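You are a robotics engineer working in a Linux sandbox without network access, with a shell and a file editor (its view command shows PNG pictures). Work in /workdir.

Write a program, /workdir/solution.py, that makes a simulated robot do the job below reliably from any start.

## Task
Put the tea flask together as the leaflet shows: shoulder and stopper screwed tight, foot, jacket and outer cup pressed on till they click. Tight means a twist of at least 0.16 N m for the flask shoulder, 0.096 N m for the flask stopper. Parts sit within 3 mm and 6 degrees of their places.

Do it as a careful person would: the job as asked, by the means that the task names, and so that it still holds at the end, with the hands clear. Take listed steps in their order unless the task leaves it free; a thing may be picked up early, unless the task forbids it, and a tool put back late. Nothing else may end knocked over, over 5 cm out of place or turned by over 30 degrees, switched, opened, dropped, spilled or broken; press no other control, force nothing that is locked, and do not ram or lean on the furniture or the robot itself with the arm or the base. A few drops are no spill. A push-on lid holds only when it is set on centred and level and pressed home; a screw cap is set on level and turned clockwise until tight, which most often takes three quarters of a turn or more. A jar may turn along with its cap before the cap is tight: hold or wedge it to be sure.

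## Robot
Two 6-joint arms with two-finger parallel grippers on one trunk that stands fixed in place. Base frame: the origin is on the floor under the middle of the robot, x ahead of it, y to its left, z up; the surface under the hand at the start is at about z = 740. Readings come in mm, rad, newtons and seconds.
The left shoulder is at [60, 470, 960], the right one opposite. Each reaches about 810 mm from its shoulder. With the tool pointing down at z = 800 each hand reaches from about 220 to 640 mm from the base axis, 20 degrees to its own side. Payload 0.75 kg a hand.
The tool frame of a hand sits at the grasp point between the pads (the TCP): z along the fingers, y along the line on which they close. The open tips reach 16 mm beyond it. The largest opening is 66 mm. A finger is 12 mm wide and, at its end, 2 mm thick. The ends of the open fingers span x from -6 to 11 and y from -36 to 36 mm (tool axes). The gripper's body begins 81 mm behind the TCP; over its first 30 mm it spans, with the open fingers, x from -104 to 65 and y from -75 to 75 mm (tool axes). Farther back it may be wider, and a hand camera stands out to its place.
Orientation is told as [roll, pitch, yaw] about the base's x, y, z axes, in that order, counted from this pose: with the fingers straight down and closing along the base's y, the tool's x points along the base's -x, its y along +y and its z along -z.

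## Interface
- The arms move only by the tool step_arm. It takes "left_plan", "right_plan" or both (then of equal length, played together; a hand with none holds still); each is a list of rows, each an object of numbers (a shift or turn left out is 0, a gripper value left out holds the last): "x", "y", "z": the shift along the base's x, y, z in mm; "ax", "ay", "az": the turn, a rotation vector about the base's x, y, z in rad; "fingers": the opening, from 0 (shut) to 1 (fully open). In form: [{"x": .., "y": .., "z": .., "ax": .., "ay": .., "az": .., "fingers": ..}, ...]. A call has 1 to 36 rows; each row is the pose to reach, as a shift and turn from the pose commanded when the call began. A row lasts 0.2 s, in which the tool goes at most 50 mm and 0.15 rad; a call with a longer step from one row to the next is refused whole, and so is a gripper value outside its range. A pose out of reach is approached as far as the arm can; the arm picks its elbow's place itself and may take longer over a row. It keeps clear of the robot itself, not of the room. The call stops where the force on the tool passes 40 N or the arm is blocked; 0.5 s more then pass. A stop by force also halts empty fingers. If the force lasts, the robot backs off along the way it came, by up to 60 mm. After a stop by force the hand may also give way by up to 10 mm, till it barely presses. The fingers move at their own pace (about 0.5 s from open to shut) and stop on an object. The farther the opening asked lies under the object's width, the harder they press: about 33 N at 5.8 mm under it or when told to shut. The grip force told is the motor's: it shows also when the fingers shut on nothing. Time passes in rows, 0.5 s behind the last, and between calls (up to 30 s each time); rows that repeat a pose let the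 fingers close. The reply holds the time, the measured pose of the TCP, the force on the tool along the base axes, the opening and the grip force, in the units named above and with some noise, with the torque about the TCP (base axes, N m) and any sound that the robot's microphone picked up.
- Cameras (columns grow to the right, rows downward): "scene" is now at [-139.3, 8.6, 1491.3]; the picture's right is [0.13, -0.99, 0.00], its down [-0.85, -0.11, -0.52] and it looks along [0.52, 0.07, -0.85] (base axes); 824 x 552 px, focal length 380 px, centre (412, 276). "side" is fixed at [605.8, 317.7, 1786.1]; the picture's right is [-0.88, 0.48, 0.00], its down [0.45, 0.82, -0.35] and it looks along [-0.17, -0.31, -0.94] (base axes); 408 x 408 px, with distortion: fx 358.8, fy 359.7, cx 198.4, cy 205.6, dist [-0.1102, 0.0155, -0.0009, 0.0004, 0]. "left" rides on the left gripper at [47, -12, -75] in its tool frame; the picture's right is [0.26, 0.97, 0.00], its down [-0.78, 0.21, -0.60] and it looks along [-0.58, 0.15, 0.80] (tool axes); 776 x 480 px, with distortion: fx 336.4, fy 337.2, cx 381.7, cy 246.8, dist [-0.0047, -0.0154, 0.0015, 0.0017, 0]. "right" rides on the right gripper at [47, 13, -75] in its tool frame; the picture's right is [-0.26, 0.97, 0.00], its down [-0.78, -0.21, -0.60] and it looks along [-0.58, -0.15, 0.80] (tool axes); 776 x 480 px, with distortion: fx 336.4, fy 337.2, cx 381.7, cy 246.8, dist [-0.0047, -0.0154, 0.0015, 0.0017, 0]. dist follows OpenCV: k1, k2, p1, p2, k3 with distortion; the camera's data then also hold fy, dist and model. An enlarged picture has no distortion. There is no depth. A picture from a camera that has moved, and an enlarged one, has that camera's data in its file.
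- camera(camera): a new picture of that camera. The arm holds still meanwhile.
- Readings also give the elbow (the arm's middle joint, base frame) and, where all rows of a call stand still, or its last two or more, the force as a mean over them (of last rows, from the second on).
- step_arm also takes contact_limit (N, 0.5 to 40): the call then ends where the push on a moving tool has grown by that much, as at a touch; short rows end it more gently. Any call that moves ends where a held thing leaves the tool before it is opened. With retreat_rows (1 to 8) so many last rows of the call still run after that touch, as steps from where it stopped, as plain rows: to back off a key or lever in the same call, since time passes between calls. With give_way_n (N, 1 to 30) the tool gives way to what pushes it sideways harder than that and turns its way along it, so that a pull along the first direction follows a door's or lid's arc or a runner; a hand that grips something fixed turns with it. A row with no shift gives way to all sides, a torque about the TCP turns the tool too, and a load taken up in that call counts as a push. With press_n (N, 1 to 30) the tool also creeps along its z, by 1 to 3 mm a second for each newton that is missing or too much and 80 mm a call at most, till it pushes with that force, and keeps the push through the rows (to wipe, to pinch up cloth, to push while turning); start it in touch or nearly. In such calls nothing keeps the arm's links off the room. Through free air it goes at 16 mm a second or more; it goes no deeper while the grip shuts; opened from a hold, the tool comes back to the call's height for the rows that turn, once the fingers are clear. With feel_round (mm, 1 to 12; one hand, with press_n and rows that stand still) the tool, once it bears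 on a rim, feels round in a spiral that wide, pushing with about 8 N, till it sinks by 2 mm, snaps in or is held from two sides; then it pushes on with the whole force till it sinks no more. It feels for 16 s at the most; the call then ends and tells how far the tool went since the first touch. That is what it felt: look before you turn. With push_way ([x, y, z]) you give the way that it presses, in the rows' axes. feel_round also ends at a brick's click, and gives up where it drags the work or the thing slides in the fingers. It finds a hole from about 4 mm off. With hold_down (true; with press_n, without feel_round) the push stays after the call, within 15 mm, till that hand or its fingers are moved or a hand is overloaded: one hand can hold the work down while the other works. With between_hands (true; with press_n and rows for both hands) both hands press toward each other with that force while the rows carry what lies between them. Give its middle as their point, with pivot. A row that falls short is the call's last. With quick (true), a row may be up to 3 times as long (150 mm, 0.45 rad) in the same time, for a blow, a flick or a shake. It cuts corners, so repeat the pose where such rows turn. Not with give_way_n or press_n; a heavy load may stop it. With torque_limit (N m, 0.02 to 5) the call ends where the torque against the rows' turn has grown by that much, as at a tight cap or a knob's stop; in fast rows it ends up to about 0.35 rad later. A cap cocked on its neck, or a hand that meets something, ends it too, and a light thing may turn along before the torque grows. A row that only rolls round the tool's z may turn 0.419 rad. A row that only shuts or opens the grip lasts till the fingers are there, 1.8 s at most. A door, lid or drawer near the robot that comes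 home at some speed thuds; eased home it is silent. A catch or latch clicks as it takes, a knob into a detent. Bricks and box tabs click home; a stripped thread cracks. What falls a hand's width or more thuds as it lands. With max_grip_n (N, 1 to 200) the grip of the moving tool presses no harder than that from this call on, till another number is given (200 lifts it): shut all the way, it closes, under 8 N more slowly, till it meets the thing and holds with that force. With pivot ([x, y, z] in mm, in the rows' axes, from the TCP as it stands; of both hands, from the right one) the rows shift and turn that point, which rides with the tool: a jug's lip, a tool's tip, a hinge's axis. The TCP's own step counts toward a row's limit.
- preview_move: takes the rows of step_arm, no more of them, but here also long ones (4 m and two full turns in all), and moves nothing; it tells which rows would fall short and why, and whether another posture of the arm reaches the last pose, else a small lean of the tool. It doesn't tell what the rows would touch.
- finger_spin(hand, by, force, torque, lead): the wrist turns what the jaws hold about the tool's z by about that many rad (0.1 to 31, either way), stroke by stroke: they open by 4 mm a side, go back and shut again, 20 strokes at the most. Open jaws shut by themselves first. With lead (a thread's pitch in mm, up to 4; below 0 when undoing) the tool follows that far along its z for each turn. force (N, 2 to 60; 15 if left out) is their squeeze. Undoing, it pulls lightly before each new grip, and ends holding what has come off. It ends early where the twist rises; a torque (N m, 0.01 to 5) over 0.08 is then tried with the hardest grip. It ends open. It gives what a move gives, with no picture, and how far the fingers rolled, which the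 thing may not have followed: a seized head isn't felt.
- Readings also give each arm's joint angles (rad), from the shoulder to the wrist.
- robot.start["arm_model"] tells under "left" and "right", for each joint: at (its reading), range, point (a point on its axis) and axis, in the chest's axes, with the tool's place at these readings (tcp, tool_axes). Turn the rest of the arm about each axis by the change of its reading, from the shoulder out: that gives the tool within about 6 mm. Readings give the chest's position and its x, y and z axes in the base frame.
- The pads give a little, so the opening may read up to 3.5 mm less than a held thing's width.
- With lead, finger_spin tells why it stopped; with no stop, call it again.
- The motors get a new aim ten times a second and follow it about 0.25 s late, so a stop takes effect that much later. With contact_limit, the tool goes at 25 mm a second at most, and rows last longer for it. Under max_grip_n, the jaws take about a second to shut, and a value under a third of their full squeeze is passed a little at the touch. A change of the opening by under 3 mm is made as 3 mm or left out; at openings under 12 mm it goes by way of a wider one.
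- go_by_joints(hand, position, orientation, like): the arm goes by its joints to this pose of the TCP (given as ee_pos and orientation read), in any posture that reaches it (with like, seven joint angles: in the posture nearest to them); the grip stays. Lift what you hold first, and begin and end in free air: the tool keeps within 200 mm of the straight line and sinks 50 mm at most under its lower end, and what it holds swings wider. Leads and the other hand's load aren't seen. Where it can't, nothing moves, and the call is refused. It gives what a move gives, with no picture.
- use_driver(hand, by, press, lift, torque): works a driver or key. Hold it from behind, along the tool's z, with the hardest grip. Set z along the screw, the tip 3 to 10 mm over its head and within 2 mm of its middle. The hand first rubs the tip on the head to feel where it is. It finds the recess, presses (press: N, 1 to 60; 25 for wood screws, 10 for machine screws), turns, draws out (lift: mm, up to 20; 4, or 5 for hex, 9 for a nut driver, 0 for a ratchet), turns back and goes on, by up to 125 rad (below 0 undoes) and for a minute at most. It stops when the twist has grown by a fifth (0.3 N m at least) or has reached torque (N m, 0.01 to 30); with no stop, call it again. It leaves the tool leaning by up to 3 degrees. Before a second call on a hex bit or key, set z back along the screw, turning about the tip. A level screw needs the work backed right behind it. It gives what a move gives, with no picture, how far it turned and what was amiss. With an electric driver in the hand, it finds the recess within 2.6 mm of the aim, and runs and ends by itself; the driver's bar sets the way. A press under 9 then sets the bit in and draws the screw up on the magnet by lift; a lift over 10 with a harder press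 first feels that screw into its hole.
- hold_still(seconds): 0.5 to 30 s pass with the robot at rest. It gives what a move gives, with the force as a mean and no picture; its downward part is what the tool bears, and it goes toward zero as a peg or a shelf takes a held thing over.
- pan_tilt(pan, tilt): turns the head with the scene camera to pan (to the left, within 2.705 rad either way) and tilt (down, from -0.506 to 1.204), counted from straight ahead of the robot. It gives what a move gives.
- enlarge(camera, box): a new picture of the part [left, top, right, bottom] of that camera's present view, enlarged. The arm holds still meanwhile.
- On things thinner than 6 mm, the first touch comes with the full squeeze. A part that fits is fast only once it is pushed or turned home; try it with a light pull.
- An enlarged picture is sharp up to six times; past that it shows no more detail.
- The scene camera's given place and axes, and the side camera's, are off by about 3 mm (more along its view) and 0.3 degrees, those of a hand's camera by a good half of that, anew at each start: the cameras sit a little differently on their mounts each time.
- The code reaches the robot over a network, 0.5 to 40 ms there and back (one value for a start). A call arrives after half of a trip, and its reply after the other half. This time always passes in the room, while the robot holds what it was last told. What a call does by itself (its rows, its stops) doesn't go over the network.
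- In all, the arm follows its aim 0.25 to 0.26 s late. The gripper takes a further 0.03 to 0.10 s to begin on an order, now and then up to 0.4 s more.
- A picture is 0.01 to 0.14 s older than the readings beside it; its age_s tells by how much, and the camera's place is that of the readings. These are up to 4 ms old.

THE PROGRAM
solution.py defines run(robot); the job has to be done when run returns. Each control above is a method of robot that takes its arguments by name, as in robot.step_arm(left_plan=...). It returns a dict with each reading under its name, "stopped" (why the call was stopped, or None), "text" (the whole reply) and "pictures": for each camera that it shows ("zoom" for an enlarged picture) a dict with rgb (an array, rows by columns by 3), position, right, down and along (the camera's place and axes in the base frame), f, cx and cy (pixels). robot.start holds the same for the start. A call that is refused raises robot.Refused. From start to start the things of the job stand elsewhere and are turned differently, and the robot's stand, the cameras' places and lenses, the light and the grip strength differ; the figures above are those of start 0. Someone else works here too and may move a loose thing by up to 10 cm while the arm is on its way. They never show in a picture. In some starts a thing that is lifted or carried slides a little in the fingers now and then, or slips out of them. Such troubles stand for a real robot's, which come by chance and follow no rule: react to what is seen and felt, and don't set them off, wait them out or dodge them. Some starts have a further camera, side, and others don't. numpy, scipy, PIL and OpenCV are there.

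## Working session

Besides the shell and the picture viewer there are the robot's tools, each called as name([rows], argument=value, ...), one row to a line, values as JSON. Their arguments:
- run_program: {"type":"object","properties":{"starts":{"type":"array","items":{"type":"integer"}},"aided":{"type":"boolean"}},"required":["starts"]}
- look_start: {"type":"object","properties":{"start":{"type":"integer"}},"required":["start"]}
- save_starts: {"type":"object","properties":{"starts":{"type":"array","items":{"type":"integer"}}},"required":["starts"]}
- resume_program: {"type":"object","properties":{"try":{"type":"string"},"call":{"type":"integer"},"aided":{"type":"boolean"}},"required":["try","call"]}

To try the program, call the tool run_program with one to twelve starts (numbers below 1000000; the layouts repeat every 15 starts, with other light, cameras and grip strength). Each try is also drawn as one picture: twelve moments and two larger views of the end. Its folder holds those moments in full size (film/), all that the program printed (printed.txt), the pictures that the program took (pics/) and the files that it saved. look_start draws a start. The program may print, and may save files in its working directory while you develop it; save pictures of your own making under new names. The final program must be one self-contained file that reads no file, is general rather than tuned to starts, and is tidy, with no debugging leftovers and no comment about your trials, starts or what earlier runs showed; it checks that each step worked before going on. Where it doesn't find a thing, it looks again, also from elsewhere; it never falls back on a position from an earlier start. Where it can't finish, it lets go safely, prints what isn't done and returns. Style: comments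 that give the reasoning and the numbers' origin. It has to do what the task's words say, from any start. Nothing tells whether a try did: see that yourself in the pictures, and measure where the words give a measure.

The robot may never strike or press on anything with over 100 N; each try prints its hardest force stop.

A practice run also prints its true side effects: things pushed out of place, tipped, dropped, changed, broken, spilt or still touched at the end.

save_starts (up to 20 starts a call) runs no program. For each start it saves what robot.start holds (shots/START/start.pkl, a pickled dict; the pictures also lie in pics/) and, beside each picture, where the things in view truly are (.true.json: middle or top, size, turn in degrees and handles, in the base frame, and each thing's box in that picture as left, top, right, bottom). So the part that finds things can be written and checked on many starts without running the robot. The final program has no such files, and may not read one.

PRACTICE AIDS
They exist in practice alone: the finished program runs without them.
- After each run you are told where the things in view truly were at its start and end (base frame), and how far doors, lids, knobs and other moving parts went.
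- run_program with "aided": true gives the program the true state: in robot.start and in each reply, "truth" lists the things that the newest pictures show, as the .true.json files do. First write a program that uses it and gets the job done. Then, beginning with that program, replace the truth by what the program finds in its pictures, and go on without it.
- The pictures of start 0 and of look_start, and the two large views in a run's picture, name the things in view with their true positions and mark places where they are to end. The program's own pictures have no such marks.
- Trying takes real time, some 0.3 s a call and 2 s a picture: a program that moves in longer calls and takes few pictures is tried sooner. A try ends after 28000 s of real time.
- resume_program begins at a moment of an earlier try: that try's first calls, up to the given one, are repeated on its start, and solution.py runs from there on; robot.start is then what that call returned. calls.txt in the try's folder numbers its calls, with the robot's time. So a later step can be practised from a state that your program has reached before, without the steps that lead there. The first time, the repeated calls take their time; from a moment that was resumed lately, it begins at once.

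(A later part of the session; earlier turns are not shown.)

```bash
cd /workdir/dev && cat src/50_plan.py
```

```text
# ---------------------------------------------------------------- planning

# A way to take a part: the tool's pose in the part's frame and the width between the pads.
Grip = collections.namedtuple('Grip', 'cost tool width depth')
# The robot's own deck, in front of which the table begins.
DECK_FRONT, DECK_TOP = 155.0, 860.0
# The hand's body reaches 75 mm to each side: so much must be free round the flask, and more.
BEST_SITE, SITE_ROOM = np.array([385.0, 140.0, TABLE]), 90.0
# Room in mm round the hand: for work guided by a camera, and for blind moves.
NEAR, FAR = 11.0, 28.0


@functools.lru_cache
def hand_points(opening):
    """Points on the fingers, and on the rest of the hand."""
    skins = [slab.skin() for slab in hand_slabs(opening)]
    return np.concatenate(skins[:2]), np.concatenate(skins[2:])


def pillar(place, radius, height):
    thing = Part('pillar', [(0, 0), (radius, 0), (radius, height), (0, height)])
    thing.T = pose([place[0], place[1], TABLE])
    return thing


def cheapest(options, rate):
    """The option with the least cost plus rating, and that sum. Options are (cost, option); the
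    rating, which is slow to work out, is never negative, and infinite where it is of no use."""
    best, least = None, np.inf
    for cost, option in sorted(options, key=lambda pair: pair[0]):
        if cost >= least:
            break
        cost += rate(option)
        if cost < least:
            best, least = option, cost
    return best, least


def grips(part, arm, to_mount):
    """The ways to take a part as it lies. Leaning the hand adds reach, at a cost."""
    found = []

    def add(cost, R, point, behind, width, depth):
        # What is to be screwed has to lie on the wrist's axis, a little off the pads' middle.
        T = pose(point - R @ (TIP * [not (to_mount and part.twist), 1, 1] - behind * Z), R)
        found.append(Grip(cost, inv(part.T) @ T, width, depth))

    if abs(part.axis[2]) < 0.7:
        # On its side: across its axis, pitched along it or rolled round it.
        rolls, offsets = (0, 15, -15, 26, -26, 34, -34, 41, -41), (0, -35, 14, 42) if part.long and not to_mount else (0,)
        for flip, pitch, roll, offset in itertools.product((0, np.pi), range(-45, 46, 15), rolls, offsets):
            point = carried(part.T, part.pinch or part.height / 2 * Z) + offset * part.axis
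            R = turn(roll * DEG * part.axis) @ tool_axes(bearing(part.axis) + flip, pitch * DEG)
            behind = part.behind if abs(roll) < 20 else 6
            if not to_mount or (part.long and abs(roll) < 20 and -0.55 < R[:, 2] @ part.axis < 0.05):
                add(0.25 * abs(roll) + 0.1 * abs(pitch) + 0.3 * abs(offset), R, point, behind, part.width, behind + 0.6 * part.radius)
        return found
    if part.axis[2] < 0:
        return found
    leans = (0,) if to_mount and (part.twist or part.click) else (0, 10, 20) if to_mount else (0, 12, 22, 30, 37, 43, 48)
    outward = bearing(part.centre - arm.shoulder)
    # Inside a ring, a fingertip is in the way of what the ring goes over: it dips in only a little.
    eye, depth = part.shapes[-1].at.any(), 2.5 if to_mount else 5.0
    for lean, turn_by in itertools.product(leans, range(-165, 166, 15)):
        heading, cost = outward + turn_by * DEG, 0.3 * lean + 0.01 * abs(turn_by)
        R = tool_axes(heading, lean * DEG)
        if lean and abs(turn_by) > 45:
            continue
        if part.pinch and not (eye and abs(R[:, 1] @ part.T[:3, 0]) > 0.25):
            add(cost, R, carried(part.T, part.pinch), part.behind, part.width, part.height - part.pinch[2] + part.behind)
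        for side in (1, -1) if part.wall and not (to_mount and part.pinch) else ():
            point = part.T[:3, 3] + side * (part.radius - part.wall / 2) * R[:, 1] + (part.height - depth + 2) * Z
            if not eye or norm(point - carried(part.T, part.pinch)) > 38:
                add(cost + 3, R, point, 2, part.wall, depth)
    return found


def opening_for(width):
    return min(OPEN, width + 18)


class Bench:
    """What stands where on the table, and the room that leaves the arms.

    parts   the flask's parts        built  those that are in place, the boot first
    lumps   other, low things        walls  the ground taken by tall things, as a tree of points
    """

    def __init__(self, left, right):
        self.left, self.right = left, right
        self.parts, self.built, self.lumps, self.walls, self.chosen = flask_parts(), [], [], None, None

    def __getitem__(self, name):
        return next(part for part in self.parts if part.name == name)

    @property
    def site(self):
        return self.parts[0].T[:3, 3] if self.built else self.chosen

    def things(self):
        return [thing for thing in self.parts + self.lumps if thing.T is not None]

    def loose(self):
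        return [part for part in self.parts[len(self.built):] if part.T is not None]

    def on_flask(self, part):
        return part is not self.parts[0] and bool(self.built) and norm((part.centre - self.site)[:2]) < 25

    def slide_flask(self, by):
        for part in self.built:
            part.T = shifted(part.T, by)

    def cloud(self, arm, postures, opening, load):
        """Points on the fingers with their load, on the rest of the hand, and along the forearm."""
        elbow, wrist, R = arm.links(postures)
        front, back = hand_points(round(opening))
        if load is not None:
            front = np.r_[front, load]
        tcp = (wrist + WRIST * R[..., 2])[:, None]
        forearm = wrist[:, None] + np.linspace(0, 1, 10)[:, None] * (elbow - wrist)[:, None]
        return tcp + front @ R.transpose(0, 2, 1), tcp + back @ R.transpose(0, 2, 1), forearm

    @staticmethod
    def load(part, grip):
        return None if part is None else carried(grip, part.skin())

    def room(self, arm, postures, opening, load=None, touching=(), away=(), also=(), alone=False):
        """The least distance of the arm from anything, for each posture. The fingers, which the
        camera guides, get by with less, and they and their load may be `touching` some things.
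        Things may be `away` by then, or `also` there; the other arm is away if this one is `alone`."""
        front, back, forearm = self.cloud(arm, postures, opening, load)
        other = self.right if arm is self.left else self.left
        clouds = self.cloud(other, [other.q], other.opening, self.load(other.held, other.grip))
        trees = [] if alone else [(cKDTree(np.r_[clouds[0][0], clouds[1][0]]), 8), (cKDTree(clouds[2][0]), 50)]
        least = np.full(len(postures), 99.0)
        for points, slack in ((front, 6), (back, 0), (forearm, -45)):
            height = points[..., 2]
            gaps = [np.maximum(points[..., 0] - DECK_FRONT, height - DECK_TOP)]
            if points is not front or not touching:
                gaps.append(height - TABLE)
            if self.walls is not None:
                gaps.append(np.maximum(self.walls.query(points[..., :2], distance_upper_bound=90)[0], height - 1030))
            gaps += [tree.query(points, distance_upper_bound=130)[0] - radius for tree, radius in trees]
            low, high = points.min((0, 1)) - 170, points.max((0, 1)) + 170
            for thing in [*self.things(), *also]:
                left_out = thing is arm.held or thing in away or (points is front and thing in touching)
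                if not left_out and (thing.centre > low).all() and (thing.centre < high).all():
                    gaps.append(thing.distances(points))
            least = np.minimum(least, np.min(gaps, (0, 2)) + slack)
        return least

    def rate(self, arm, poses, opening, **context):
        """How awkward a way through these tool poses is; infinite where it is not free."""
        postures = [arm.posture(T) for T in poses]
        if any(q is None for q in postures):
            return np.inf
        postures = np.array(postures)
        if np.ptp(postures[:, 3]) > 1.0:
            return np.inf
        room = self.room(arm, postures, opening, **context).min()
        # Near its limits a joint leaves no play for corrections.
        play = np.minimum(postures - LOWEST, HIGHEST - postures).min()
        return np.inf if room < NEAR else (0.5 * max(FAR - room, 0) + 40 * max(0.12 - play, 0)
                                           + 2 * np.abs(postures[:, 3]).max())

    def rate_grip(self, arm, part, grip, **context):
        T, opening = part.T @ grip.tool, opening_for(grip.width)
        if carried(T, hand_points(round(opening))[0])[:, 2].min() < TABLE + 1.5:
            return np.inf
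        return self.rate(arm, [T, backed(T, 25), backed(T, grip.depth + 35), shifted(T, 40 * Z)], opening,
                         touching=[part], **context)

    def can_take(self, part, arms, later=False):
        """Now, or later, when the parts before it are in the flask."""
        before = self.parts[:self.parts.index(part)] if later else []
        flask = [pillar(self.site, 42, max(one.seat + one.height for one in before))] if before else []
        return any(self.rate_grip(arm, part, grip, away=before, also=flask, alone=True) < np.inf
                   for arm in arms for grip in grips(part, arm, False))

    def choose_site(self):
        """A place at which both hands can work at the flask's full height, and to which the fewest
        parts have to be moved. The boot lands up to 20 mm off, so a new place needs that margin."""
        def cost(site, margin):
            far = [norm((site - arm.shoulder)[:2]) for arm in (self.left, self.right)]
            lumps = [lump.distances(site) for lump in self.lumps]
            if not (395 + margin < far[0] < 500 - margin and far[1] < 750 - margin and site[0] > 300 + margin) or min(lumps + [99]) < 90:
                return np.inf
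            crowd = sum(part.distances(site + 10 * Z) < SITE_ROOM + margin / 2 for part in self.loose()[1:])
            return 10 * crowd + 0.05 * norm(site - BEST_SITE) + margin / 2 - 3 * np.array_equal(site, self.chosen)
        grid = [np.array([x, y, TABLE]) for x in range(300, 520, 10) for y in range(0, 300, 10)]
        self.chosen = min([(np.r_[self.parts[0].T[:2, 3], TABLE], 0)] + [(site, 22) for site in grid], key=lambda one: cost(*one))[0]

    def in_the_way(self):
        """Parts that are too near the site, or that no hand could take with the flask standing."""
        for part in self.loose()[1:]:
            if part.distances(self.site + 10 * Z) < SITE_ROOM or (
                    self.can_take(part, (self.left, self.right)) and not self.can_take(part, (self.left, self.right), later=True)):
                yield part

    def mounting(self, part, grip, **context):
        """The part's pose in the flask, turned so that the left hand, which holds it at `grip`,
        has room all the way down, and its fingers do not hide it from the cameras."""
        heights = np.linspace(part.seat, part.gates[0] + 15, 6)
        outward = bearing(self.site - self.left.shoulder)
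        options = []
        for yaw in np.arange(24) * 15 * DEG:
            T = pose(self.site, turn(yaw * Z))
            R = T[:3, :3] @ grip[:3, :3].T
            heading = bearing(R[:, 2] if part.long else -R[:, 0])
            wanted = outward if part.long else VIEW_HEADING
            options.append((5 * angle_between(level(heading), level(wanted)), T))

        def rate(T):
            poses = [shifted(T, h * Z) @ inv(grip) for h in heights]
            return self.rate(self.left, poses + [backed(poses[0], 70 if part.long else 35)], opening_for(part.width or part.wall),
                             load=self.load(part, grip), touching=self.built, **context)
        return cheapest(options, rate)

    def plan_mount(self, part):
        """A grip by which the left hand can take the part and put it in, or None."""
        def rate(grip):
            cost = self.rate_grip(self.left, part, grip, alone=True)
            # From straight above, a round part ends up in the fingers the same whatever the heading.
            kind = tuple(inv(grip.tool)[:3, 2:].round(1).ravel())
            if cost < np.inf and kind not in known:
                known[kind] = self.mounting(part, inv(grip.tool), away=[part], alone=True)[1]
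            return cost + known.get(kind, 0)
        known = {}
        return cheapest([(grip.cost, grip) for grip in grips(part, self.left, True)], rate)[0]

    def plan_regrip(self, part):
        """The last grip on a part that is in the flask, from the side on which there is room."""
        T = self.mounting(part, inv(part.taken.tool), away=[part], alone=True)[0]
        if T is None:
            raise Trouble(f'the left hand has no room to take the {part.name} again')
        if len(part.shapes) == 1:
            part.T = pose(part.T[:3, 3], turn_onto(Z, part.axis) @ T[:3, :3])
        return part.taken

    def plan_hold(self, **context):
        """A grip for the right hand on the standing jacket, from the side and under the loop."""
        arm, jacket, options = self.right, self['jacket'], []
        for aside, lean, height in itertools.product(range(-30, 31, 10), (74, 82), (92, 84)):
            R = tool_axes(bearing(jacket.centre - arm.shoulder) + aside * DEG, lean * DEG)
            T = pose(carried(jacket.T, height * Z) - R @ (TIP - 10 * Z), R)
            options.append((0.1 * abs(aside), Grip(0, inv(jacket.T) @ T, jacket.width, 30)))
        return cheapest(options, lambda grip: self.rate(arm, [backed(jacket.T @ grip.tool, back) for back in (0, 30, 65)],
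                                                        OPEN, touching=self.built, **context))[0]

    def gap(self, points, but=()):
        """How far the points are from the nearest thing."""
        gaps = [thing.distances(points) for thing in self.things() if thing not in but]
        return np.min(gaps + [self.walls.query(points[..., :2])[0]] if self.walls is not None else gaps, 0)

    def places(self, part, arm, spots):
        """Free poses for the part, with costs: as it lies now but turned about the vertical, or
        stood up again if it has fallen over."""
        ways = [shifted(part.T, -part.centre * [1, 1, 0])]
        if not part.long and abs(part.axis[2]) < 0.7:
            ways.append(pose(TABLE * Z, turn_onto(part.axis, Z) @ part.T[:3, :3]))
        facing, skin = bearing(part.centre - arm.shoulder), part.skin()[::2]
        options = [(cost + 0.02 * abs(more) + 30 * (way is not ways[-1]),
                    pose([*spot, 0], turn((bearing(spot - arm.shoulder[:2]) - facing + more * DEG) * Z)) @ way)
                   for cost, spot in spots for more in (0, 45, -45, 90, -90, 135, -135, 180) for way in ways]
        gaps = self.gap(np.array([carried(T, skin) for _, T in options]), [part]).min(1)
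        return [(cost + 0.3 * max(55 - gap, 0), T) for (cost, T), gap in zip(options, gaps) if gap > 22]

    def spots(self, part, reach):
        """Points of the table, with costs, that are well off the site and within reach of the left hand."""
        grid = np.array(list(itertools.product(range(250, 620, 22), range(-200, 620, 22))), float)
        far, apart = norm(grid - self.left.shoulder[:2], axis=1), norm(grid - self.site[:2], axis=1)
        apart -= part.height / 2 if part.long else part.radius
        cost = 0.01 * norm(grid - part.centre[:2], axis=1) + 0.04 * (far - 480).clip(0) + 0.15 * (150 - apart).clip(0)
        cost += 0.06 * (90 - norm(grid[:, None] - self.lanes()[:, :2], axis=2).min(1)).clip(0)
        return [(cost[i], grid[i]) for i in np.flatnonzero((apart > SITE_ROOM + 20) & (far > 290) & (far < reach))]

    def lanes(self):
        """Points of the table over which the arms lie low when they hold the flask from the side."""
        return np.array([self.site + far * level(bearing(arm.shoulder - self.site))
                         for arm in (self.left, self.right) for far in (120, 200)])

    def hindrances(self, part, needed):
        """The parts next to these points, nearest first, each with spots that are well clear."""
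        others = [other for other in self.loose() if other is not part and other.distances(needed).min() < 85]
        return [(other, [(cost, spot) for cost, spot in self.spots(other, 630) if norm(needed[:, :2] - spot, axis=1).min() > 140])
                for other in sorted(others, key=lambda other: other.distances(needed).min())]

    def plan_ferry(self, part, spots, check, arms):
        """An arm, a grip and a pose on one of the spots with which the check is passed, or None."""
        def rate(T):
            tool = T @ grip.tool
            cost = np.inf if len(refused) > 15 else self.rate(
                arm, [tool, shifted(tool, 40 * Z), backed(tool, grip.depth + 25)], opening_for(grip.width),
                touching=[part], away=[part], alone=True)
            if cost < np.inf:
                was, part.T = part.T, T
                passed, part.T = check(), was
                if not passed:
                    refused.append(T)
                    return np.inf
            return cost

        options = sorted(((grip.cost + self.rate_grip(arm, part, grip, alone=True), arm, grip)
                          for arm in arms for grip in grips(part, arm, False)), key=lambda option: option[0])
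        if not spots:
            return None
        tried, places, best = collections.Counter(), {}, (np.inf, None)
        for cost, arm, grip in options:
            # Grips that lean alike reach alike: two of a kind are enough to try.
            kind, refused = (arm.name, round((part.T @ grip.tool)[2, 2], 2)), []
            tried[kind] += 1
            if cost < best[0] - 6 and tried[kind] <= 2:
                if arm not in places:
                    places[arm] = self.places(part, arm, spots)
                goal, more = cheapest(places[arm], rate)
                if cost + more < best[0]:
                    best = cost + more, (arm, grip, goal)
        return best[1]

    def route(self, arm, goal):
        """Postures that lead to the goal: straight there, or by way of ends lifted and drawn in."""
        context = dict(opening=arm.opening, load=self.load(arm.held, arm.grip))
        ends = np.array([arm.aim, goal])
        end_room, end_places = self.room(arm, ends, **context), [arm.tool(q)[:3, 3] for q in ends]

        @functools.lru_cache
        def spare(a, b):
            way = np.linspace(a, b, int(np.abs(np.subtract(a, b)).max() / 0.05) + 2)
            _, wrist, R = arm.links(way)
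            # Close to its ends a move may have as little room as they have.
            allowed = [room - 3 + 0.15 * norm(wrist + WRIST * R[..., 2] - place, axis=1)
                       for room, place in zip(end_room, end_places)]
            return (self.room(arm, way, **context) - np.minimum(np.min(allowed, 0), FAR)).min()

        def lifted(q):
            T, inward = arm.tool(q), -level(q[0])
            ways = [(h + abs(k), arm.posture(shifted(T, h * Z + k * inward))) for h, k in
                    ((60, 0), (120, 20), (40, 80), (180, 70), (120, 140), (250, 130), (320, 200), (160, -80))]
            return [(0, [])] + [(cost, [tuple(via)]) for cost, via in ways if via is not None]

        start, goal = tuple(arm.aim), tuple(goal)
        options = [(a + b, [start, *first, *last, goal]) for a, first in lifted(arm.aim) for b, last in lifted(ends[1])]

        def rate(stops):
            lack = -min(spare(a, b) for a, b in zip(stops, stops[1:]))
            return np.inf if lack > 10 else 100 * max(lack, 0)
        stops = cheapest(options, rate)[0]
        if stops is None:
            raise Trouble(f'the {arm.name} arm has no free way')
        return [np.array(stop) for stop in stops[1:]]


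# The scene camera looks along +x and the right hand's along about 60 degrees: with this heading
# of the left hand both see between its fingers and past its own camera.
VIEW_HEADING = 40 * DEG
```

```bash
cd /workdir/dev && cat src/40_arm.py src/55_eyes.py
```

```text
# -------------------------------------------------------------------- arms

# Link lengths and the crank in the upper arm, fitted to the joint and pose readings.
UPPER_ARM, FOREARM, WRIST, CRANK = 305.9, 300.0, 199.7, 0.1965
# The joints' ranges less a margin; the elbow also keeps away from being straight.
LOWEST = np.array([-2.9, -1.7, 0.42, -2.9, -1.72, -2.93])
HIGHEST = np.array([2.9, 1.19, 2.9, 2.9, 2.08, 2.93])
# N mm per rad, from pushing on the table.
STIFFNESS = np.array([255, 255, 255, 120, 120, 120]) * 1000.0
DOWN = np.diag([-1.0, 1.0, -1.0])
OPEN = 66.0
TIP = np.array([4.0, 0.0, 15.0])


def spin(axis, angles):
    return turn(np.multiply.outer(angles, axis))


def difference(A, B):
    """The shift and the turn that take pose A to pose B."""
    return np.r_[B[:3, 3] - A[:3, 3], turn_vector(B[:3, :3] @ A[:3, :3].T)]


def eased(count):
    """Shares of a way, from 0 to 1, for a move that starts and ends slowly."""
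    return (1 - np.cos(np.linspace(0, np.pi, int(count) + 2))) / 2


class Arm:
    """One arm. The rows it sends are worked out joint by joint, because each joint stops short
    of its order by a lag that depends on the way it last moved.

    read    the joint angles as read          offset  what the cameras show them to be off by
    order   the joint angles last ordered     aim     the true angles which that was to give
    held    the part in the fingers           grip    that part's pose in the tool frame
    """

    def __init__(self, robot, name):
        self.robot, self.name = robot, name
        left = name == 'left'
        self.shoulder = np.array([60.0, 470.0 if left else -470.0, 960.0])
        self.signs = np.array([-1, 1, 1, -1, 1, -1]) if left else np.ones(6)
        self.offset, self.held, self.grip, self.heard = np.zeros(6), None, None, ''
        self.side, self.extra_lag = np.ones(6, int), np.zeros((2, 6))
        self.note(robot.start)
        self.order, self.aim = self.read, self.q

    # ---- kinematics

    def links(self, q):
        """The elbow, the wrist and the tool's axes, for one posture or many."""
        q = np.asarray(q).T
        swing = spin(Z, q[0])
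        elbow = self.shoulder + UPPER_ARM * (swing @ spin(Y, q[1] + CRANK))[..., 2]
        fore = swing @ spin(Y, q[1] + q[2])
        return elbow, elbow + FOREARM * fore[..., 2], fore @ spin(Z, q[3]) @ spin(Y, q[4]) @ spin(Z, q[5])

    def tool(self, q):
        _, wrist, R = self.links(q)
        return pose(wrist + WRIST * R[:, 2], R)

    def jacobian(self, q):
        elbow, wrist, R = self.links(q)
        across, fore = level(q[0] + np.pi / 2), unit(wrist - elbow)
        axes = np.array([Z, across, across, fore, turn(q[3] * fore) @ across, R[:, 2]])
        points = np.array([self.shoulder, self.shoulder, elbow, wrist, wrist, wrist])
        return np.c_[np.cross(axes, wrist + WRIST * R[:, 2] - points), axes].T

    def posture(self, T):
        """Joint angles for a pose, with the forearm rolled least; None if out of reach."""
        reach = T[:3, 3] - WRIST * T[:3, 2] - self.shoulder
        span = norm(reach)
        if not 50 < span < UPPER_ARM + FOREARM:
            return None
        slope = np.arctan2(norm(reach[:2]), reach[2])
        upper = slope - np.arccos((UPPER_ARM ** 2 + span ** 2 - FOREARM ** 2) / (2 * UPPER_ARM * span))
        fore = slope + np.arccos((FOREARM ** 2 + span ** 2 - UPPER_ARM ** 2) / (2 * FOREARM * span))
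        M = (spin(Z, bearing(reach)) @ spin(Y, fore)).T @ T[:3, :3]
        s = 1 if M[0, 2] > 0 else -1
        q = np.array([bearing(reach), upper - CRANK, fore - upper + CRANK, np.arctan2(s * M[1, 2], s * M[0, 2]),
                      s * np.arccos(np.clip(M[2, 2], -1, 1)), np.arctan2(s * M[2, 1], -s * M[2, 0])])
        return q if ((q > LOWEST) & (q < HIGHEST)).all() else None

    def solve(self, T, near, free_yaw=False, damping=6.0):
        """Joint angles near the given ones that put the tool at T. The damping keeps a straight
        wrist from whirling; so does leaving the turn about the vertical free, where it is."""
        weights, q = np.array([1, 1, 1, 150, 150, 15 if free_yaw else 150]), near
        for _ in range(4):
            J = np.r_[self.jacobian(q) * weights[:, None], damping * np.eye(6)]
            q = q + np.linalg.lstsq(J, np.r_[difference(self.tool(q), T) * weights, damping * (near - q)], None)[0]
        return q

    # ---- state

    @property
    def q(self):
        return self.read + self.offset

    @property
    def T(self):
        return self.tool(self.q)

    def note(self, reply):
        name = self.name
        angles = Rotation.from_euler('xyz', reply[name + '_orientation'])
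        self.read_pose = pose(reply[name + '_ee_pos'], angles.as_matrix() @ DOWN)
        self.read = self.solve(self.read_pose, self.signs * np.delete(reply[name + '_joint angles'], 2), damping=50)
        self.force = np.array(reply.get(name + '_mean force', reply[name + '_ft_force']))
        self.moment = np.array(reply[name + '_moment'])
        self.opening = reply[name + '_opening']
        self.heard += reply['text']
        if self.held:
            self.held.T = self.T @ self.grip

    def learn(self, T):
        """Takes T as the tool's true pose."""
        change = self.solve(T, self.q, damping=20) - self.q
        self.offset, self.aim = self.offset + change, self.aim + change

    def forget(self):
        """With the wrist nearly straight, a small error passes for large opposite rolls of its
        two ends. Such offsets hold for that posture alone."""
        doubtful = np.where(np.abs(self.offset) > 2.5 * DEG, self.offset, 0)
        self.offset, self.aim = self.offset - doubtful, self.aim - doubtful

    def lag(self, q):
        """Reading less order at rest, for the side each joint last moved to. Measured by moving
        to and fro; the shoulder's friction grows with the load on it."""
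        _, wrist, R = self.links(q)
        lever = norm((wrist + WRIST / 2 * R[:, 2] - self.shoulder)[:2])
        rising = np.array([-0.17, 0.17, 0.05, -0.1, -0.13, -0.05])
        falling = np.array([0.13, 0.55 + 0.0042 * lever, 0.85, 0.13, 0.33, 0.3])
        return np.where(self.side, rising, falling) * DEG + self.extra_lag[self.side, np.arange(6)]

    # ---- moves

    def send(self, orders, fingers=None, **options):
        """Plays joint orders as rows, split to keep within a row's 50 mm and 0.15 rad."""
        poses, last = [], self.order
        for order in orders:
            step = difference(self.tool(last), self.tool(order))
            count = int(max(norm(step[:3]) / 42, norm(step[3:]) / 0.125, np.abs(order - last).max() / 0.14)) + 1
            poses += list(np.linspace(last, order, count + 1)[1:])
            last = order
        poses += [last] * 2
        while poses:
            count = 36 if np.abs(np.array(poses[:36]) - self.order).sum(1).max() < 2.8 else 18
            batch, poses = poses[:count], poses[count:]
            rows = [dict(zip(('x', 'y', 'z', 'ax', 'ay', 'az'), difference(self.tool(self.order), self.tool(order)).tolist()))
                    for order in batch]
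            if fingers is not None:
                rows[0]['fingers'] = float(np.clip(fingers / OPEN, 0, 1))
            reply = self.robot.step_arm(**{self.name + '_plan': rows}, **options)
            self.note(reply)
            self.order = batch[-1]
            if reply['stopped']:
                self.order, self.aim = self.read, self.q
                if self.held and 'left the tool' in reply['stopped']:
                    self.held.T, self.held.fallen, self.held = None, True, None
                raise Trouble(f"the {self.name} arm was stopped: {reply['stopped']}")

    def follow(self, path, touching=False):
        """Goes through the postures, the first being the present aim. Where the hand may be
        touching something, the place at which it ends up says nothing of the lag."""
        path = np.asarray(path)
        was = self.side, self.q  #dbg
        moving, steps, orders = np.ptp(path, axis=0) > 0.03 * DEG, np.diff(path, axis=0), []
        for q, step in zip(path, np.r_[steps[:1], steps]):
            self.side = np.where(moving & (step != 0), step > 0, self.side).astype(int)
            orders.append(q - self.offset - self.lag(q))
        self.send(orders)
        self.aim = path[-1]
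        trace(self, was, path, touching)  #dbg
        if not touching:
            slot = self.side, np.arange(6)
            self.extra_lag[slot] = np.clip(self.extra_lag[slot] + 0.3 * (self.q - self.aim), -DEG, DEG)
            self.aim = self.q

    def swing(self, postures):
        """Joint-space moves through the postures."""
        path = [self.aim]
        for q in postures:
            travel = max(np.abs(q - path[-1]).max() / 0.085, norm(difference(self.tool(path[-1]), self.tool(q))[:3]) / 25)
            path += list(path[-1] + eased(travel + 1)[1:, None] * (q - path[-1]))
        self.follow(path)

    def slide(self, T, touching=False, pace=8.0, free_yaw=False):
        """A straight move of about pace mm a row."""
        start, path = self.tool(self.aim), [self.aim]
        way = difference(start, T)
        for share in eased(max(norm(way[:3]), 150 * norm(way[3:])) / pace)[1:]:
            path.append(self.solve(pose(start[:3, 3] + share * way[:3], turn(share * way[3:]) @ start[:3, :3]),
                                   path[-1], free_yaw))
        self.follow(path, touching)

    def home_in(self, T, point, tolerances, free_yaw=False):
        """A move ends about 1 mm off, by chance. This one is made again till the readings put
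        that point of the tool within the tolerances, along the base axes, of its place."""
        for _ in range(5):
            self.slide(T, free_yaw=free_yaw)
            if norm((carried(self.T, point) - carried(T, point)) / tolerances) < 1:
                break

    def bear(self, T, push):
        """Stays at T and pushes straight down with about that many N: each joint is ordered on
        by as much as winds its spring up to the torque for that force."""
        self.aim = self.solve(T, self.aim, free_yaw=True)
        order = self.aim - self.offset - self.lag(self.aim) - push * self.jacobian(self.aim)[2] / STIFFNESS
        self.send(np.linspace(self.order, order, 4)[1:])

    def fingers(self, opening, squeeze=200):
        self.send([self.order] * 4, opening, max_grip_n=squeeze)

    def settle(self, q):
        """Orders a posture outright, in free air, so that the order is known again."""
        self.side, self.extra_lag = (q > self.q).astype(int), np.zeros((2, 6))
        self.order = q - self.offset - self.lag(q)
        T = self.tool(self.order)
        self.note(self.robot.go_by_joints(
            hand=self.name, position=T[:3, 3].tolist(), like=np.insert(self.signs * self.order, 2, 0).tolist(),
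            orientation=Rotation.from_matrix(T[:3, :3] @ DOWN).as_euler('xyz').tolist()))
        self.aim = self.q

# ----------------------------------------------------------------- cameras

# The ranges of x and y in which things are looked for.
AREA = (200, 860), (-450, 760)


class Eyes:
    """Takes enlarged pictures, which have no distortion. The scene camera, once aimed, stays
    still and sets the frame in which everything else is measured."""

    def __init__(self, robot, arms):
        self.robot, self.arms, self.lenses, self.mounts = robot, arms, {}, {}
        for arm in arms:
            self.lenses[arm.name] = robot.camera(camera=arm.name)['pictures'][arm.name]
            self.mounts[arm.name] = inv(arm.read_pose) @ camera_pose(self.lenses[arm.name])
        self.aim_head(np.array([470.0, 150.0, TABLE + 40]))

    def aim_head(self, point):
        sight = point - self.robot.camera(camera='scene')['pictures']['scene']['position']
        self.robot.pan_tilt(pan=float(bearing(sight)), tilt=float(np.arctan2(-sight[2], norm(sight[:2]))))
        self.robot.hold_still(seconds=1)
        self.lenses['scene'] = self.robot.camera(camera='scene')['pictures']['scene']

    def enlarge(self, name, T, middle, size):
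        """A picture that is size mm high at the point, and has it in the middle if it can."""
        lens = self.lenses[name]
        frame = np.array(lens['rgb'].shape[1::-1])
        seen = carried(inv(T), middle)
        half = frame / 2 * np.clip(size * lens['f'] / max(seen[2], 1) / frame[1], 1 / 6, 0.96)
        centre = np.clip([lens['cx'], lens['cy']] + lens['f'] * seen[:2] / max(seen[2], 1), half, frame - half)
        box = np.r_[centre - half, centre + half].round().astype(int).tolist()
        return self.robot.enlarge(camera=name, box=box)['pictures']['zoom']

    @staticmethod
    def blockers(arms):
        """The pieces of the robot that may be in the way of a look."""
        bodies = [Body([Slab(TABLE, (0, DECK_FRONT + 5), (-700, 700), DECK_TOP)], pose())]
        for arm in arms:
            elbow, wrist, _ = arm.links(arm.q)
            bodies.append(Body(hand_slabs(arm.opening), arm.T))
            for a, b, radius in ((wrist, elbow, 45), (elbow, arm.shoulder, 70)):
                link = Lathe([(0, -radius), (radius, -radius), (radius, 340), (0, 340)])
                bodies.append(Body([link], pose(a, turn_onto(Z, unit(b - a)))))
        return bodies

    def from_head(self, middle, size):
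        view = View(self.enlarge('scene', camera_pose(self.lenses['scene']), middle, size))
        view.blockers = self.blockers(self.arms)
        return view

    def overview(self):
        """The part of the table that the arms reach, in tiles enlarged 3.5 times and joined."""
        lens, zoom = self.lenses['scene'], 3.5
        frame = np.array(lens['rgb'].shape[1::-1])
        corners = View(lens).project(list(itertools.product(AREA[0], AREA[1], (TABLE, TABLE + 60))))[0]
        low, high = corners.min(0).clip(0), corners.max(0).clip(None, frame)
        centre, tile = zoom * ([lens['cx'], lens['cy']] - low), frame / zoom
        whole = np.zeros((*(zoom * (high - low)).astype(int)[::-1], 3), 'uint8')
        starts = [np.linspace(a, b - size, int((b - a) / (size - 6)) + 1) for a, b, size in zip(low, high, tile)]
        for start in itertools.product(*starts):
            box = np.r_[start, start + tile].round().astype(int).tolist()
            piece = self.robot.enlarge(camera='scene', box=box)['pictures']['zoom']
            scale = zoom * lens['f'] / piece['f']
            place = np.c_[scale * np.eye(2), centre - 0.5 - scale * (np.array([piece['cx'], piece['cy']]) - 0.5)]
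            cv2.warpAffine(piece['rgb'], place, whole.shape[1::-1], whole, borderMode=cv2.BORDER_TRANSPARENT)
        view = View(dict(lens, rgb=whole, f=zoom * lens['f'], cx=centre[0], cy=centre[1]))
        view.blockers = self.blockers(self.arms)
        return view

    def from_hand(self, arm, middle, size, shift=0.0, twist=0.0):
        mount = self.mounts[arm.name]
        T = arm.T @ mount
        view = View(self.enlarge(arm.name, T, middle, size), T, shift, twist, Body(hand_slabs(arm.opening)[:4], inv(mount)))
        view.blockers = self.blockers([other for other in self.arms if other is not arm])
        return view

    def learn(self, arm, view):
        arm.learn(view.T @ inv(self.mounts[arm.name]))

    def calibrate(self, arm):
        """A hand's camera sits a millimetre or two off its given place: its own fingers show how."""
        view = self.from_hand(arm, carried(arm.T, TIP), 500, 2.0, 0.003)
        view.hand, view.blockers = None, []
        fingers = Body([finger_edges(arm.opening)], arm.T, middle=TIP)
        support = search([view], [fingers], [], [(fingers, view, sideways(view, 5))])
        show('calibrate', [view], [fingers])  #dbg
        log('calibrate', view.offset()[:3], support)  #dbg
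        if support > 0.55:
            self.mounts[arm.name] = inv(arm.T) @ view.T
```

```bash
cd /workdir/dev && cat src/70_handle.py
```

```text
# ---------------------------------------------------------------- handling

# Resting there, the arms leave the scene camera a free view of the table.
REST = {'left': pose((340, 640, 1020), DOWN), 'right': pose((320, -540, 1020), DOWN)}
TABLE_MIDDLE = np.array([500.0, 150.0, TABLE])


class Handler:
    """Finds parts, takes them and sets them down."""

    def __init__(self, robot):
        self.robot = robot
        self.left, self.right = self.arms = Arm(robot, 'left'), Arm(robot, 'right')
        self.bench = Bench(self.left, self.right)
        self.watching = None
        if restore(self): return  #dbg
        for arm in self.arms:
            arm.settle(arm.posture(REST[arm.name]))
            arm.fingers(OPEN)
        self.eyes = Eyes(robot, self.arms)
        for arm in self.arms:
            self.eyes.calibrate(arm)

    # ---- moving about

    def travel(self, arm, T):
        goal = arm.posture(T)
        if goal is None:
            raise Trouble(f'the {arm.name} arm cannot reach there')
        if arm is self.right:
            self.watching = None
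        route = self.bench.route(arm, goal)
        arm.forget()
        arm.swing(route)

    def resting(self, arm):
        return norm(arm.T[:3, 3] - REST[arm.name][:3, 3]) < 40

    def rest(self, arm):
        if not self.resting(arm):
            self.travel(arm, REST[arm.name])

    # ---- finding

    def neighbours(self, point, but=()):
        return [thing.body() for thing in self.bench.things()
                if thing not in but and norm((thing.centre - point)[:2]) < 170]

    def flask(self, middle, but=None, slide=3):
        """What is built so far as one body, which may have slid on the table."""
        site = self.bench.site
        shapes = [shape.moved(carried(part.T, shape.at) - shape.at - site)
                  for part in self.bench.built if part is not but for shape in part.shapes]
        return Body(shapes, pose(site), (slide, slide, 0), 0, middle - site)

    def find_flask(self, view):
        """The flask in the picture, with or without the next part on it, whichever fits better."""
        bench = self.bench
        following = bench.parts[len(bench.built)]
        more = [shape.moved(following.seat * Z) for shape in following.shapes[:1]]
        for reach, enough in ((20, 0.6), (120, 0.6), (4, 0.35)):
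            flasks = [self.flask(bench.site / 2 + bench.built[-1].centre / 2, slide=reach) for _ in range(2)]
            flasks[1].shapes = flasks[1].shapes + more
            supports = [search([view], [flask], [], [(flask, flask, on_table(reach))]) for flask in flasks]
            log('flask', flasks[0].offset()[:2], flasks[1].offset()[:2], np.array(supports))  #dbg
            if max(supports) > enough:
                flask = flasks[np.argmax(supports)]
                bench.slide_flask(flask.offset()[:3])
                return flask
        raise Trouble('the flask is not to be seen standing')

    def survey(self):
        """Finds everything anew, large parts first, with the arms out of the way."""
        bench = self.bench
        for arm in self.arms:
            self.rest(arm)
        ground, found = Ground(self.eyes.overview()), []
        keep_overview(ground.view)  #dbg
        if bench.built:
            found.append(self.find_flask(ground.view))
            ground.explain(found[0])
        for part in sorted(bench.parts[len(bench.built):], key=lambda part: -part.radius * part.height):
            was = part.T  #dbg
            T = ground.find(part, found, part.fallen)
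            if T is None and not part.fallen:
                T = ground.find(part, found, True)
            # What stood where the flask now hides it is taken to be there still.
            if T is not None or not ground.hides(part):
                part.T = T
            if T is not None:
                part.fallen = not part.long and part.axis[2] < 0.7
                found.append(part.body())
                ground.explain(found[-1])
            if was is None or part.T is None or norm(was - part.T) > 4: log('found', part.name, None if part.T is None else (part.centre, part.axis), true(part))  #dbg
        lumps, walls = ground.obstacles()
        bench.lumps = lumps + [lump for lump in bench.lumps if ground.hides(lump)]
        bench.walls = bench.walls or walls
        show('survey', [ground.view], found + [lump.body() for lump in bench.lumps])  #dbg

    def glance(self):
        """Someone may have moved any part: if one that is in view is missing, all are looked for."""
        view, bodies = self.eyes.from_head(TABLE_MIDDLE, 850), [thing.body() for thing in self.bench.things()]
        for part in self.bench.loose():
            body, others = part.body((1.5, 1.5, 0)), [body for body in bodies if body.shapes is not part.shapes]
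            fit([view], [body], others, (2, 1.4, 1))
            support, count = view.support(body, others)
            if support < 0.5: log('glance', part.name, support, count)  #dbg
            if count > 14 and support < 0.3:
                return self.survey()

    def locate(self, part):
        """Looks for a part where it has been set down, which is blind work and may be 25 mm off."""
        view = self.eyes.from_head(part.centre, 280)
        body, others = part.body((15, 15, 0), (0, 0, 0.1)), self.neighbours(part.centre, [part])
        support = search([view], [body], others, [(body, body, on_table(35))])
        show(f'locate {part.name}', [view], [body], others)  #dbg
        log('locate', part.name, body.offset()[:2], support, true(part))  #dbg
        if support > 0.75:
            part.T = body.T
        else:
            self.survey()

    def seek(self, part):
        """Looks with the hands' cameras where the scene camera does not see: behind the flask,
        along the robot's deck and in the far corners."""
        bench = self.bench
        for target in [bench.site[:2] + (170, 30)] * bool(bench.built) + [(260, 200), (260, -150), (620, 450), (620, -220)]:
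            arm, target = self.left if target[1] > 50 else self.right, np.r_[target, TABLE]
            outward = bearing(target - arm.shoulder)
            options = [(abs(aside), pose(target + 320 * Z - 210 * level(outward + aside), tool_axes(outward + aside)))
                       for aside in (0, 0.5, -0.5, 1, -1)]
            T = cheapest(options, lambda T: bench.rate(arm, [T], OPEN))[0]
            if T is not None:
                self.travel(arm, T)
                ground, others = Ground(self.eyes.from_hand(arm, target, 2000)), [thing.body() for thing in bench.things()]
                for body in others:
                    ground.explain(body)
                part.T = ground.find(part, others, True)
                show(f'seek {part.name}', [ground.view], [] if part.T is None else [part.body()])  #dbg
                self.rest(arm)
                if part.T is not None:
                    return
        raise Trouble(f'the {part.name} is nowhere to be seen')

    # ---- taking and setting down

    def sight(self, arm, part, reach):
        """Finds the part in the hand's own picture, which shows where the hand truly is."""
        size = 1.4 * max(2 * part.radius, part.height) + 30 + 2 * reach
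        view = self.eyes.from_hand(arm, part.centre, size, reach / 3, reach / 8 * DEG)
        bodies, others = [part.body()], self.neighbours(part.centre, [part, *self.bench.built])
        if self.bench.built:
            (bodies if self.bench.on_flask(part) else others).append(self.flask(part.centre, but=part, slide=0))
        support = search([view], bodies, others, [(bodies[-1], view, sideways(view, reach))])
        show(f'sight {part.name}', [view], bodies, others)  #dbg
        log('sight', arm.name, part.name, view.offset()[:3], view.offset()[3:] / DEG, 'support', support)  #dbg
        if support < 0.6:
            raise Trouble(f'the {part.name} is not where it was')
        self.eyes.learn(arm, view)

    def close_in(self, arm, part, grip):
        """Brings the open fingers round the part in three stages, looking at each."""
        self.travel(arm, backed(part.T @ grip.tool, grip.depth + 35))
        arm.fingers(opening_for(grip.width))
        self.sight(arm, part, 28)
        for back, tolerance in ((grip.depth + 35, 7.0), (grip.depth + 6, 1.8), (0, 1.1)):
            for attempt in range(6):
                goal = backed(part.T @ grip.tool, back)
                miss = carried(inv(goal), carried(arm.T, TIP)) - TIP
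                tilt = angle_between(arm.T[:3, 2], goal[:3, 2])
                log('  miss', back, miss, tilt / DEG)  #dbg
                if np.abs(miss * [1, 1, 0.8]).max() < tolerance * (1 + attempt / 5) and tilt < tolerance * DEG:
                    break
                arm.home_in(goal, TIP, tolerance)
                self.sight(arm, part, 8)
            else:
                raise Trouble(f'the hand does not get round the {part.name}')

    def grasp(self, arm, part, grip):
        self.close_in(arm, part, grip)
        arm.fingers(0, part.squeeze)
        log('gripped', part.name, arm.opening, grip.width)  #dbg
        # The pads give, so the opening reads up to 3.5 mm too little.
        if not max(grip.width - 6, 0.3) < arm.opening < grip.width + 3:
            raise Trouble(f'the fingers missed the {part.name}')
        arm.held, arm.grip, part.taken = part, inv(arm.T) @ part.T, grip

    def take(self, arm, part, grip):
        self.rest(self.right if arm is self.left else self.left)
        self.grasp(arm, part, grip)
        part.source = part.T
        arm.slide(shifted(arm.T, 40 * Z))
        self.check_grip(arm)

    def check_grip(self, arm):
        """Measures how the part lies in the fingers. The soft boot goes oval there and fits poorly."""
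        part = arm.held
        view = self.eyes.from_hand(arm, part.centre, 1.4 * max(2 * part.radius, part.height) + 40)
        for reach in (5, 15):
            body = part.body(0.4 * reach, 0.6 * reach * DEG)
            support = search([view], [body], [], [(body, body, sideways(view, reach))])
            show(f'held {part.name}', [view], [body])  #dbg
            log('held', part.name, body.offset()[:3], body.offset()[3:] / DEG, support, arm.opening, true(part))  #dbg
            if support > 0.3 and part.name == 'boot':
                return
            if support > 0.6:
                part.T, arm.grip = body.T, inv(arm.T) @ body.T
                return
        raise Trouble(f'the {part.name} has slid in the fingers')

    def lower(self, arm, depths):
        """Goes down to these depths in turn; tells whether it came to bear on something. On the
        way down through free air, friction reads as 2 to 3 N; a touch adds 1.5 N for each mm."""
        start, free = arm.tool(arm.aim), [3.5]
        for depth in depths:
            arm.slide(shifted(start, -depth * Z), touching=True, free_yaw=True)
            log('  lower', depth, arm.T[:3, 3] - start[:3, 3] + depth * Z, arm.force)  #dbg
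            if arm.force[2] > np.median(free) + 3.2 or arm.T[2, 3] - start[2, 3] + depth > 5:
                arm.bear(shifted(start, (arm.T[2, 3] - start[2, 3]) * Z), 0)
                return True
            free.append(arm.force[2])
        return False

    def let_go(self, arm, depth):
        """Opens the fingers and draws them back clear of the part."""
        arm.held = None
        arm.fingers(opening_for(arm.opening))
        arm.slide(backed(arm.T, depth + 25))

    def set_down(self, arm, goal):
        part = arm.held
        self.travel(arm, shifted(goal, 40 * Z) @ inv(arm.grip))
        arm.slide(shifted(goal, 14 * Z) @ inv(arm.grip))
        if not self.lower(arm, np.arange(2, 42, 2.5)):
            raise Trouble(f'the {part.name} did not meet the table')
        part.T = pose(np.r_[part.T[:2, 3], goal[2, 3]], goal[:3, :3])
        self.let_go(arm, part.taken.depth)
        arm.slide(shifted(arm.T, 50 * Z), pace=20)

    def ferry(self, part, plan):
        arm, grip, goal = plan
        log('ferry', part.name, arm.name, 'lean', angle_between(-Z, (part.T @ grip.tool)[:3, 2]) / DEG, part.centre, '->', goal[:3, 3])  #dbg
        self.take(arm, part, grip)
        self.set_down(arm, goal)
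        self.locate(part)

    def make_room(self, part, needed):
        for other, spots in self.bench.hindrances(part, needed):
            plan = self.bench.plan_ferry(other, spots, lambda: True, self.arms)
            if plan:
                return self.ferry(other, plan)
        raise Trouble(f'the hands have no room to work on the {part.name}')

    def bring(self, part, spots, wanted):
        """One step toward having the part on one of the spots, lying as is wanted: straight there,
        or within the left hand's reach, or else something that is in the way goes."""
        bench = self.bench
        plan = bench.plan_ferry(part, spots, wanted, self.arms)
        if not plan and not bench.can_take(part, [self.left]):
            plan = bench.plan_ferry(part, bench.spots(part, 720), lambda: bench.can_take(part, [self.left]), [self.right])
        if plan:
            self.ferry(part, plan)
        elif bench.built and bench.can_take(part, [self.left]):
            self.make_room(part, bench.lanes()[:2])
        else:
            self.make_room(part, np.array([part.centre, *bench.lanes()[2:]]))
```

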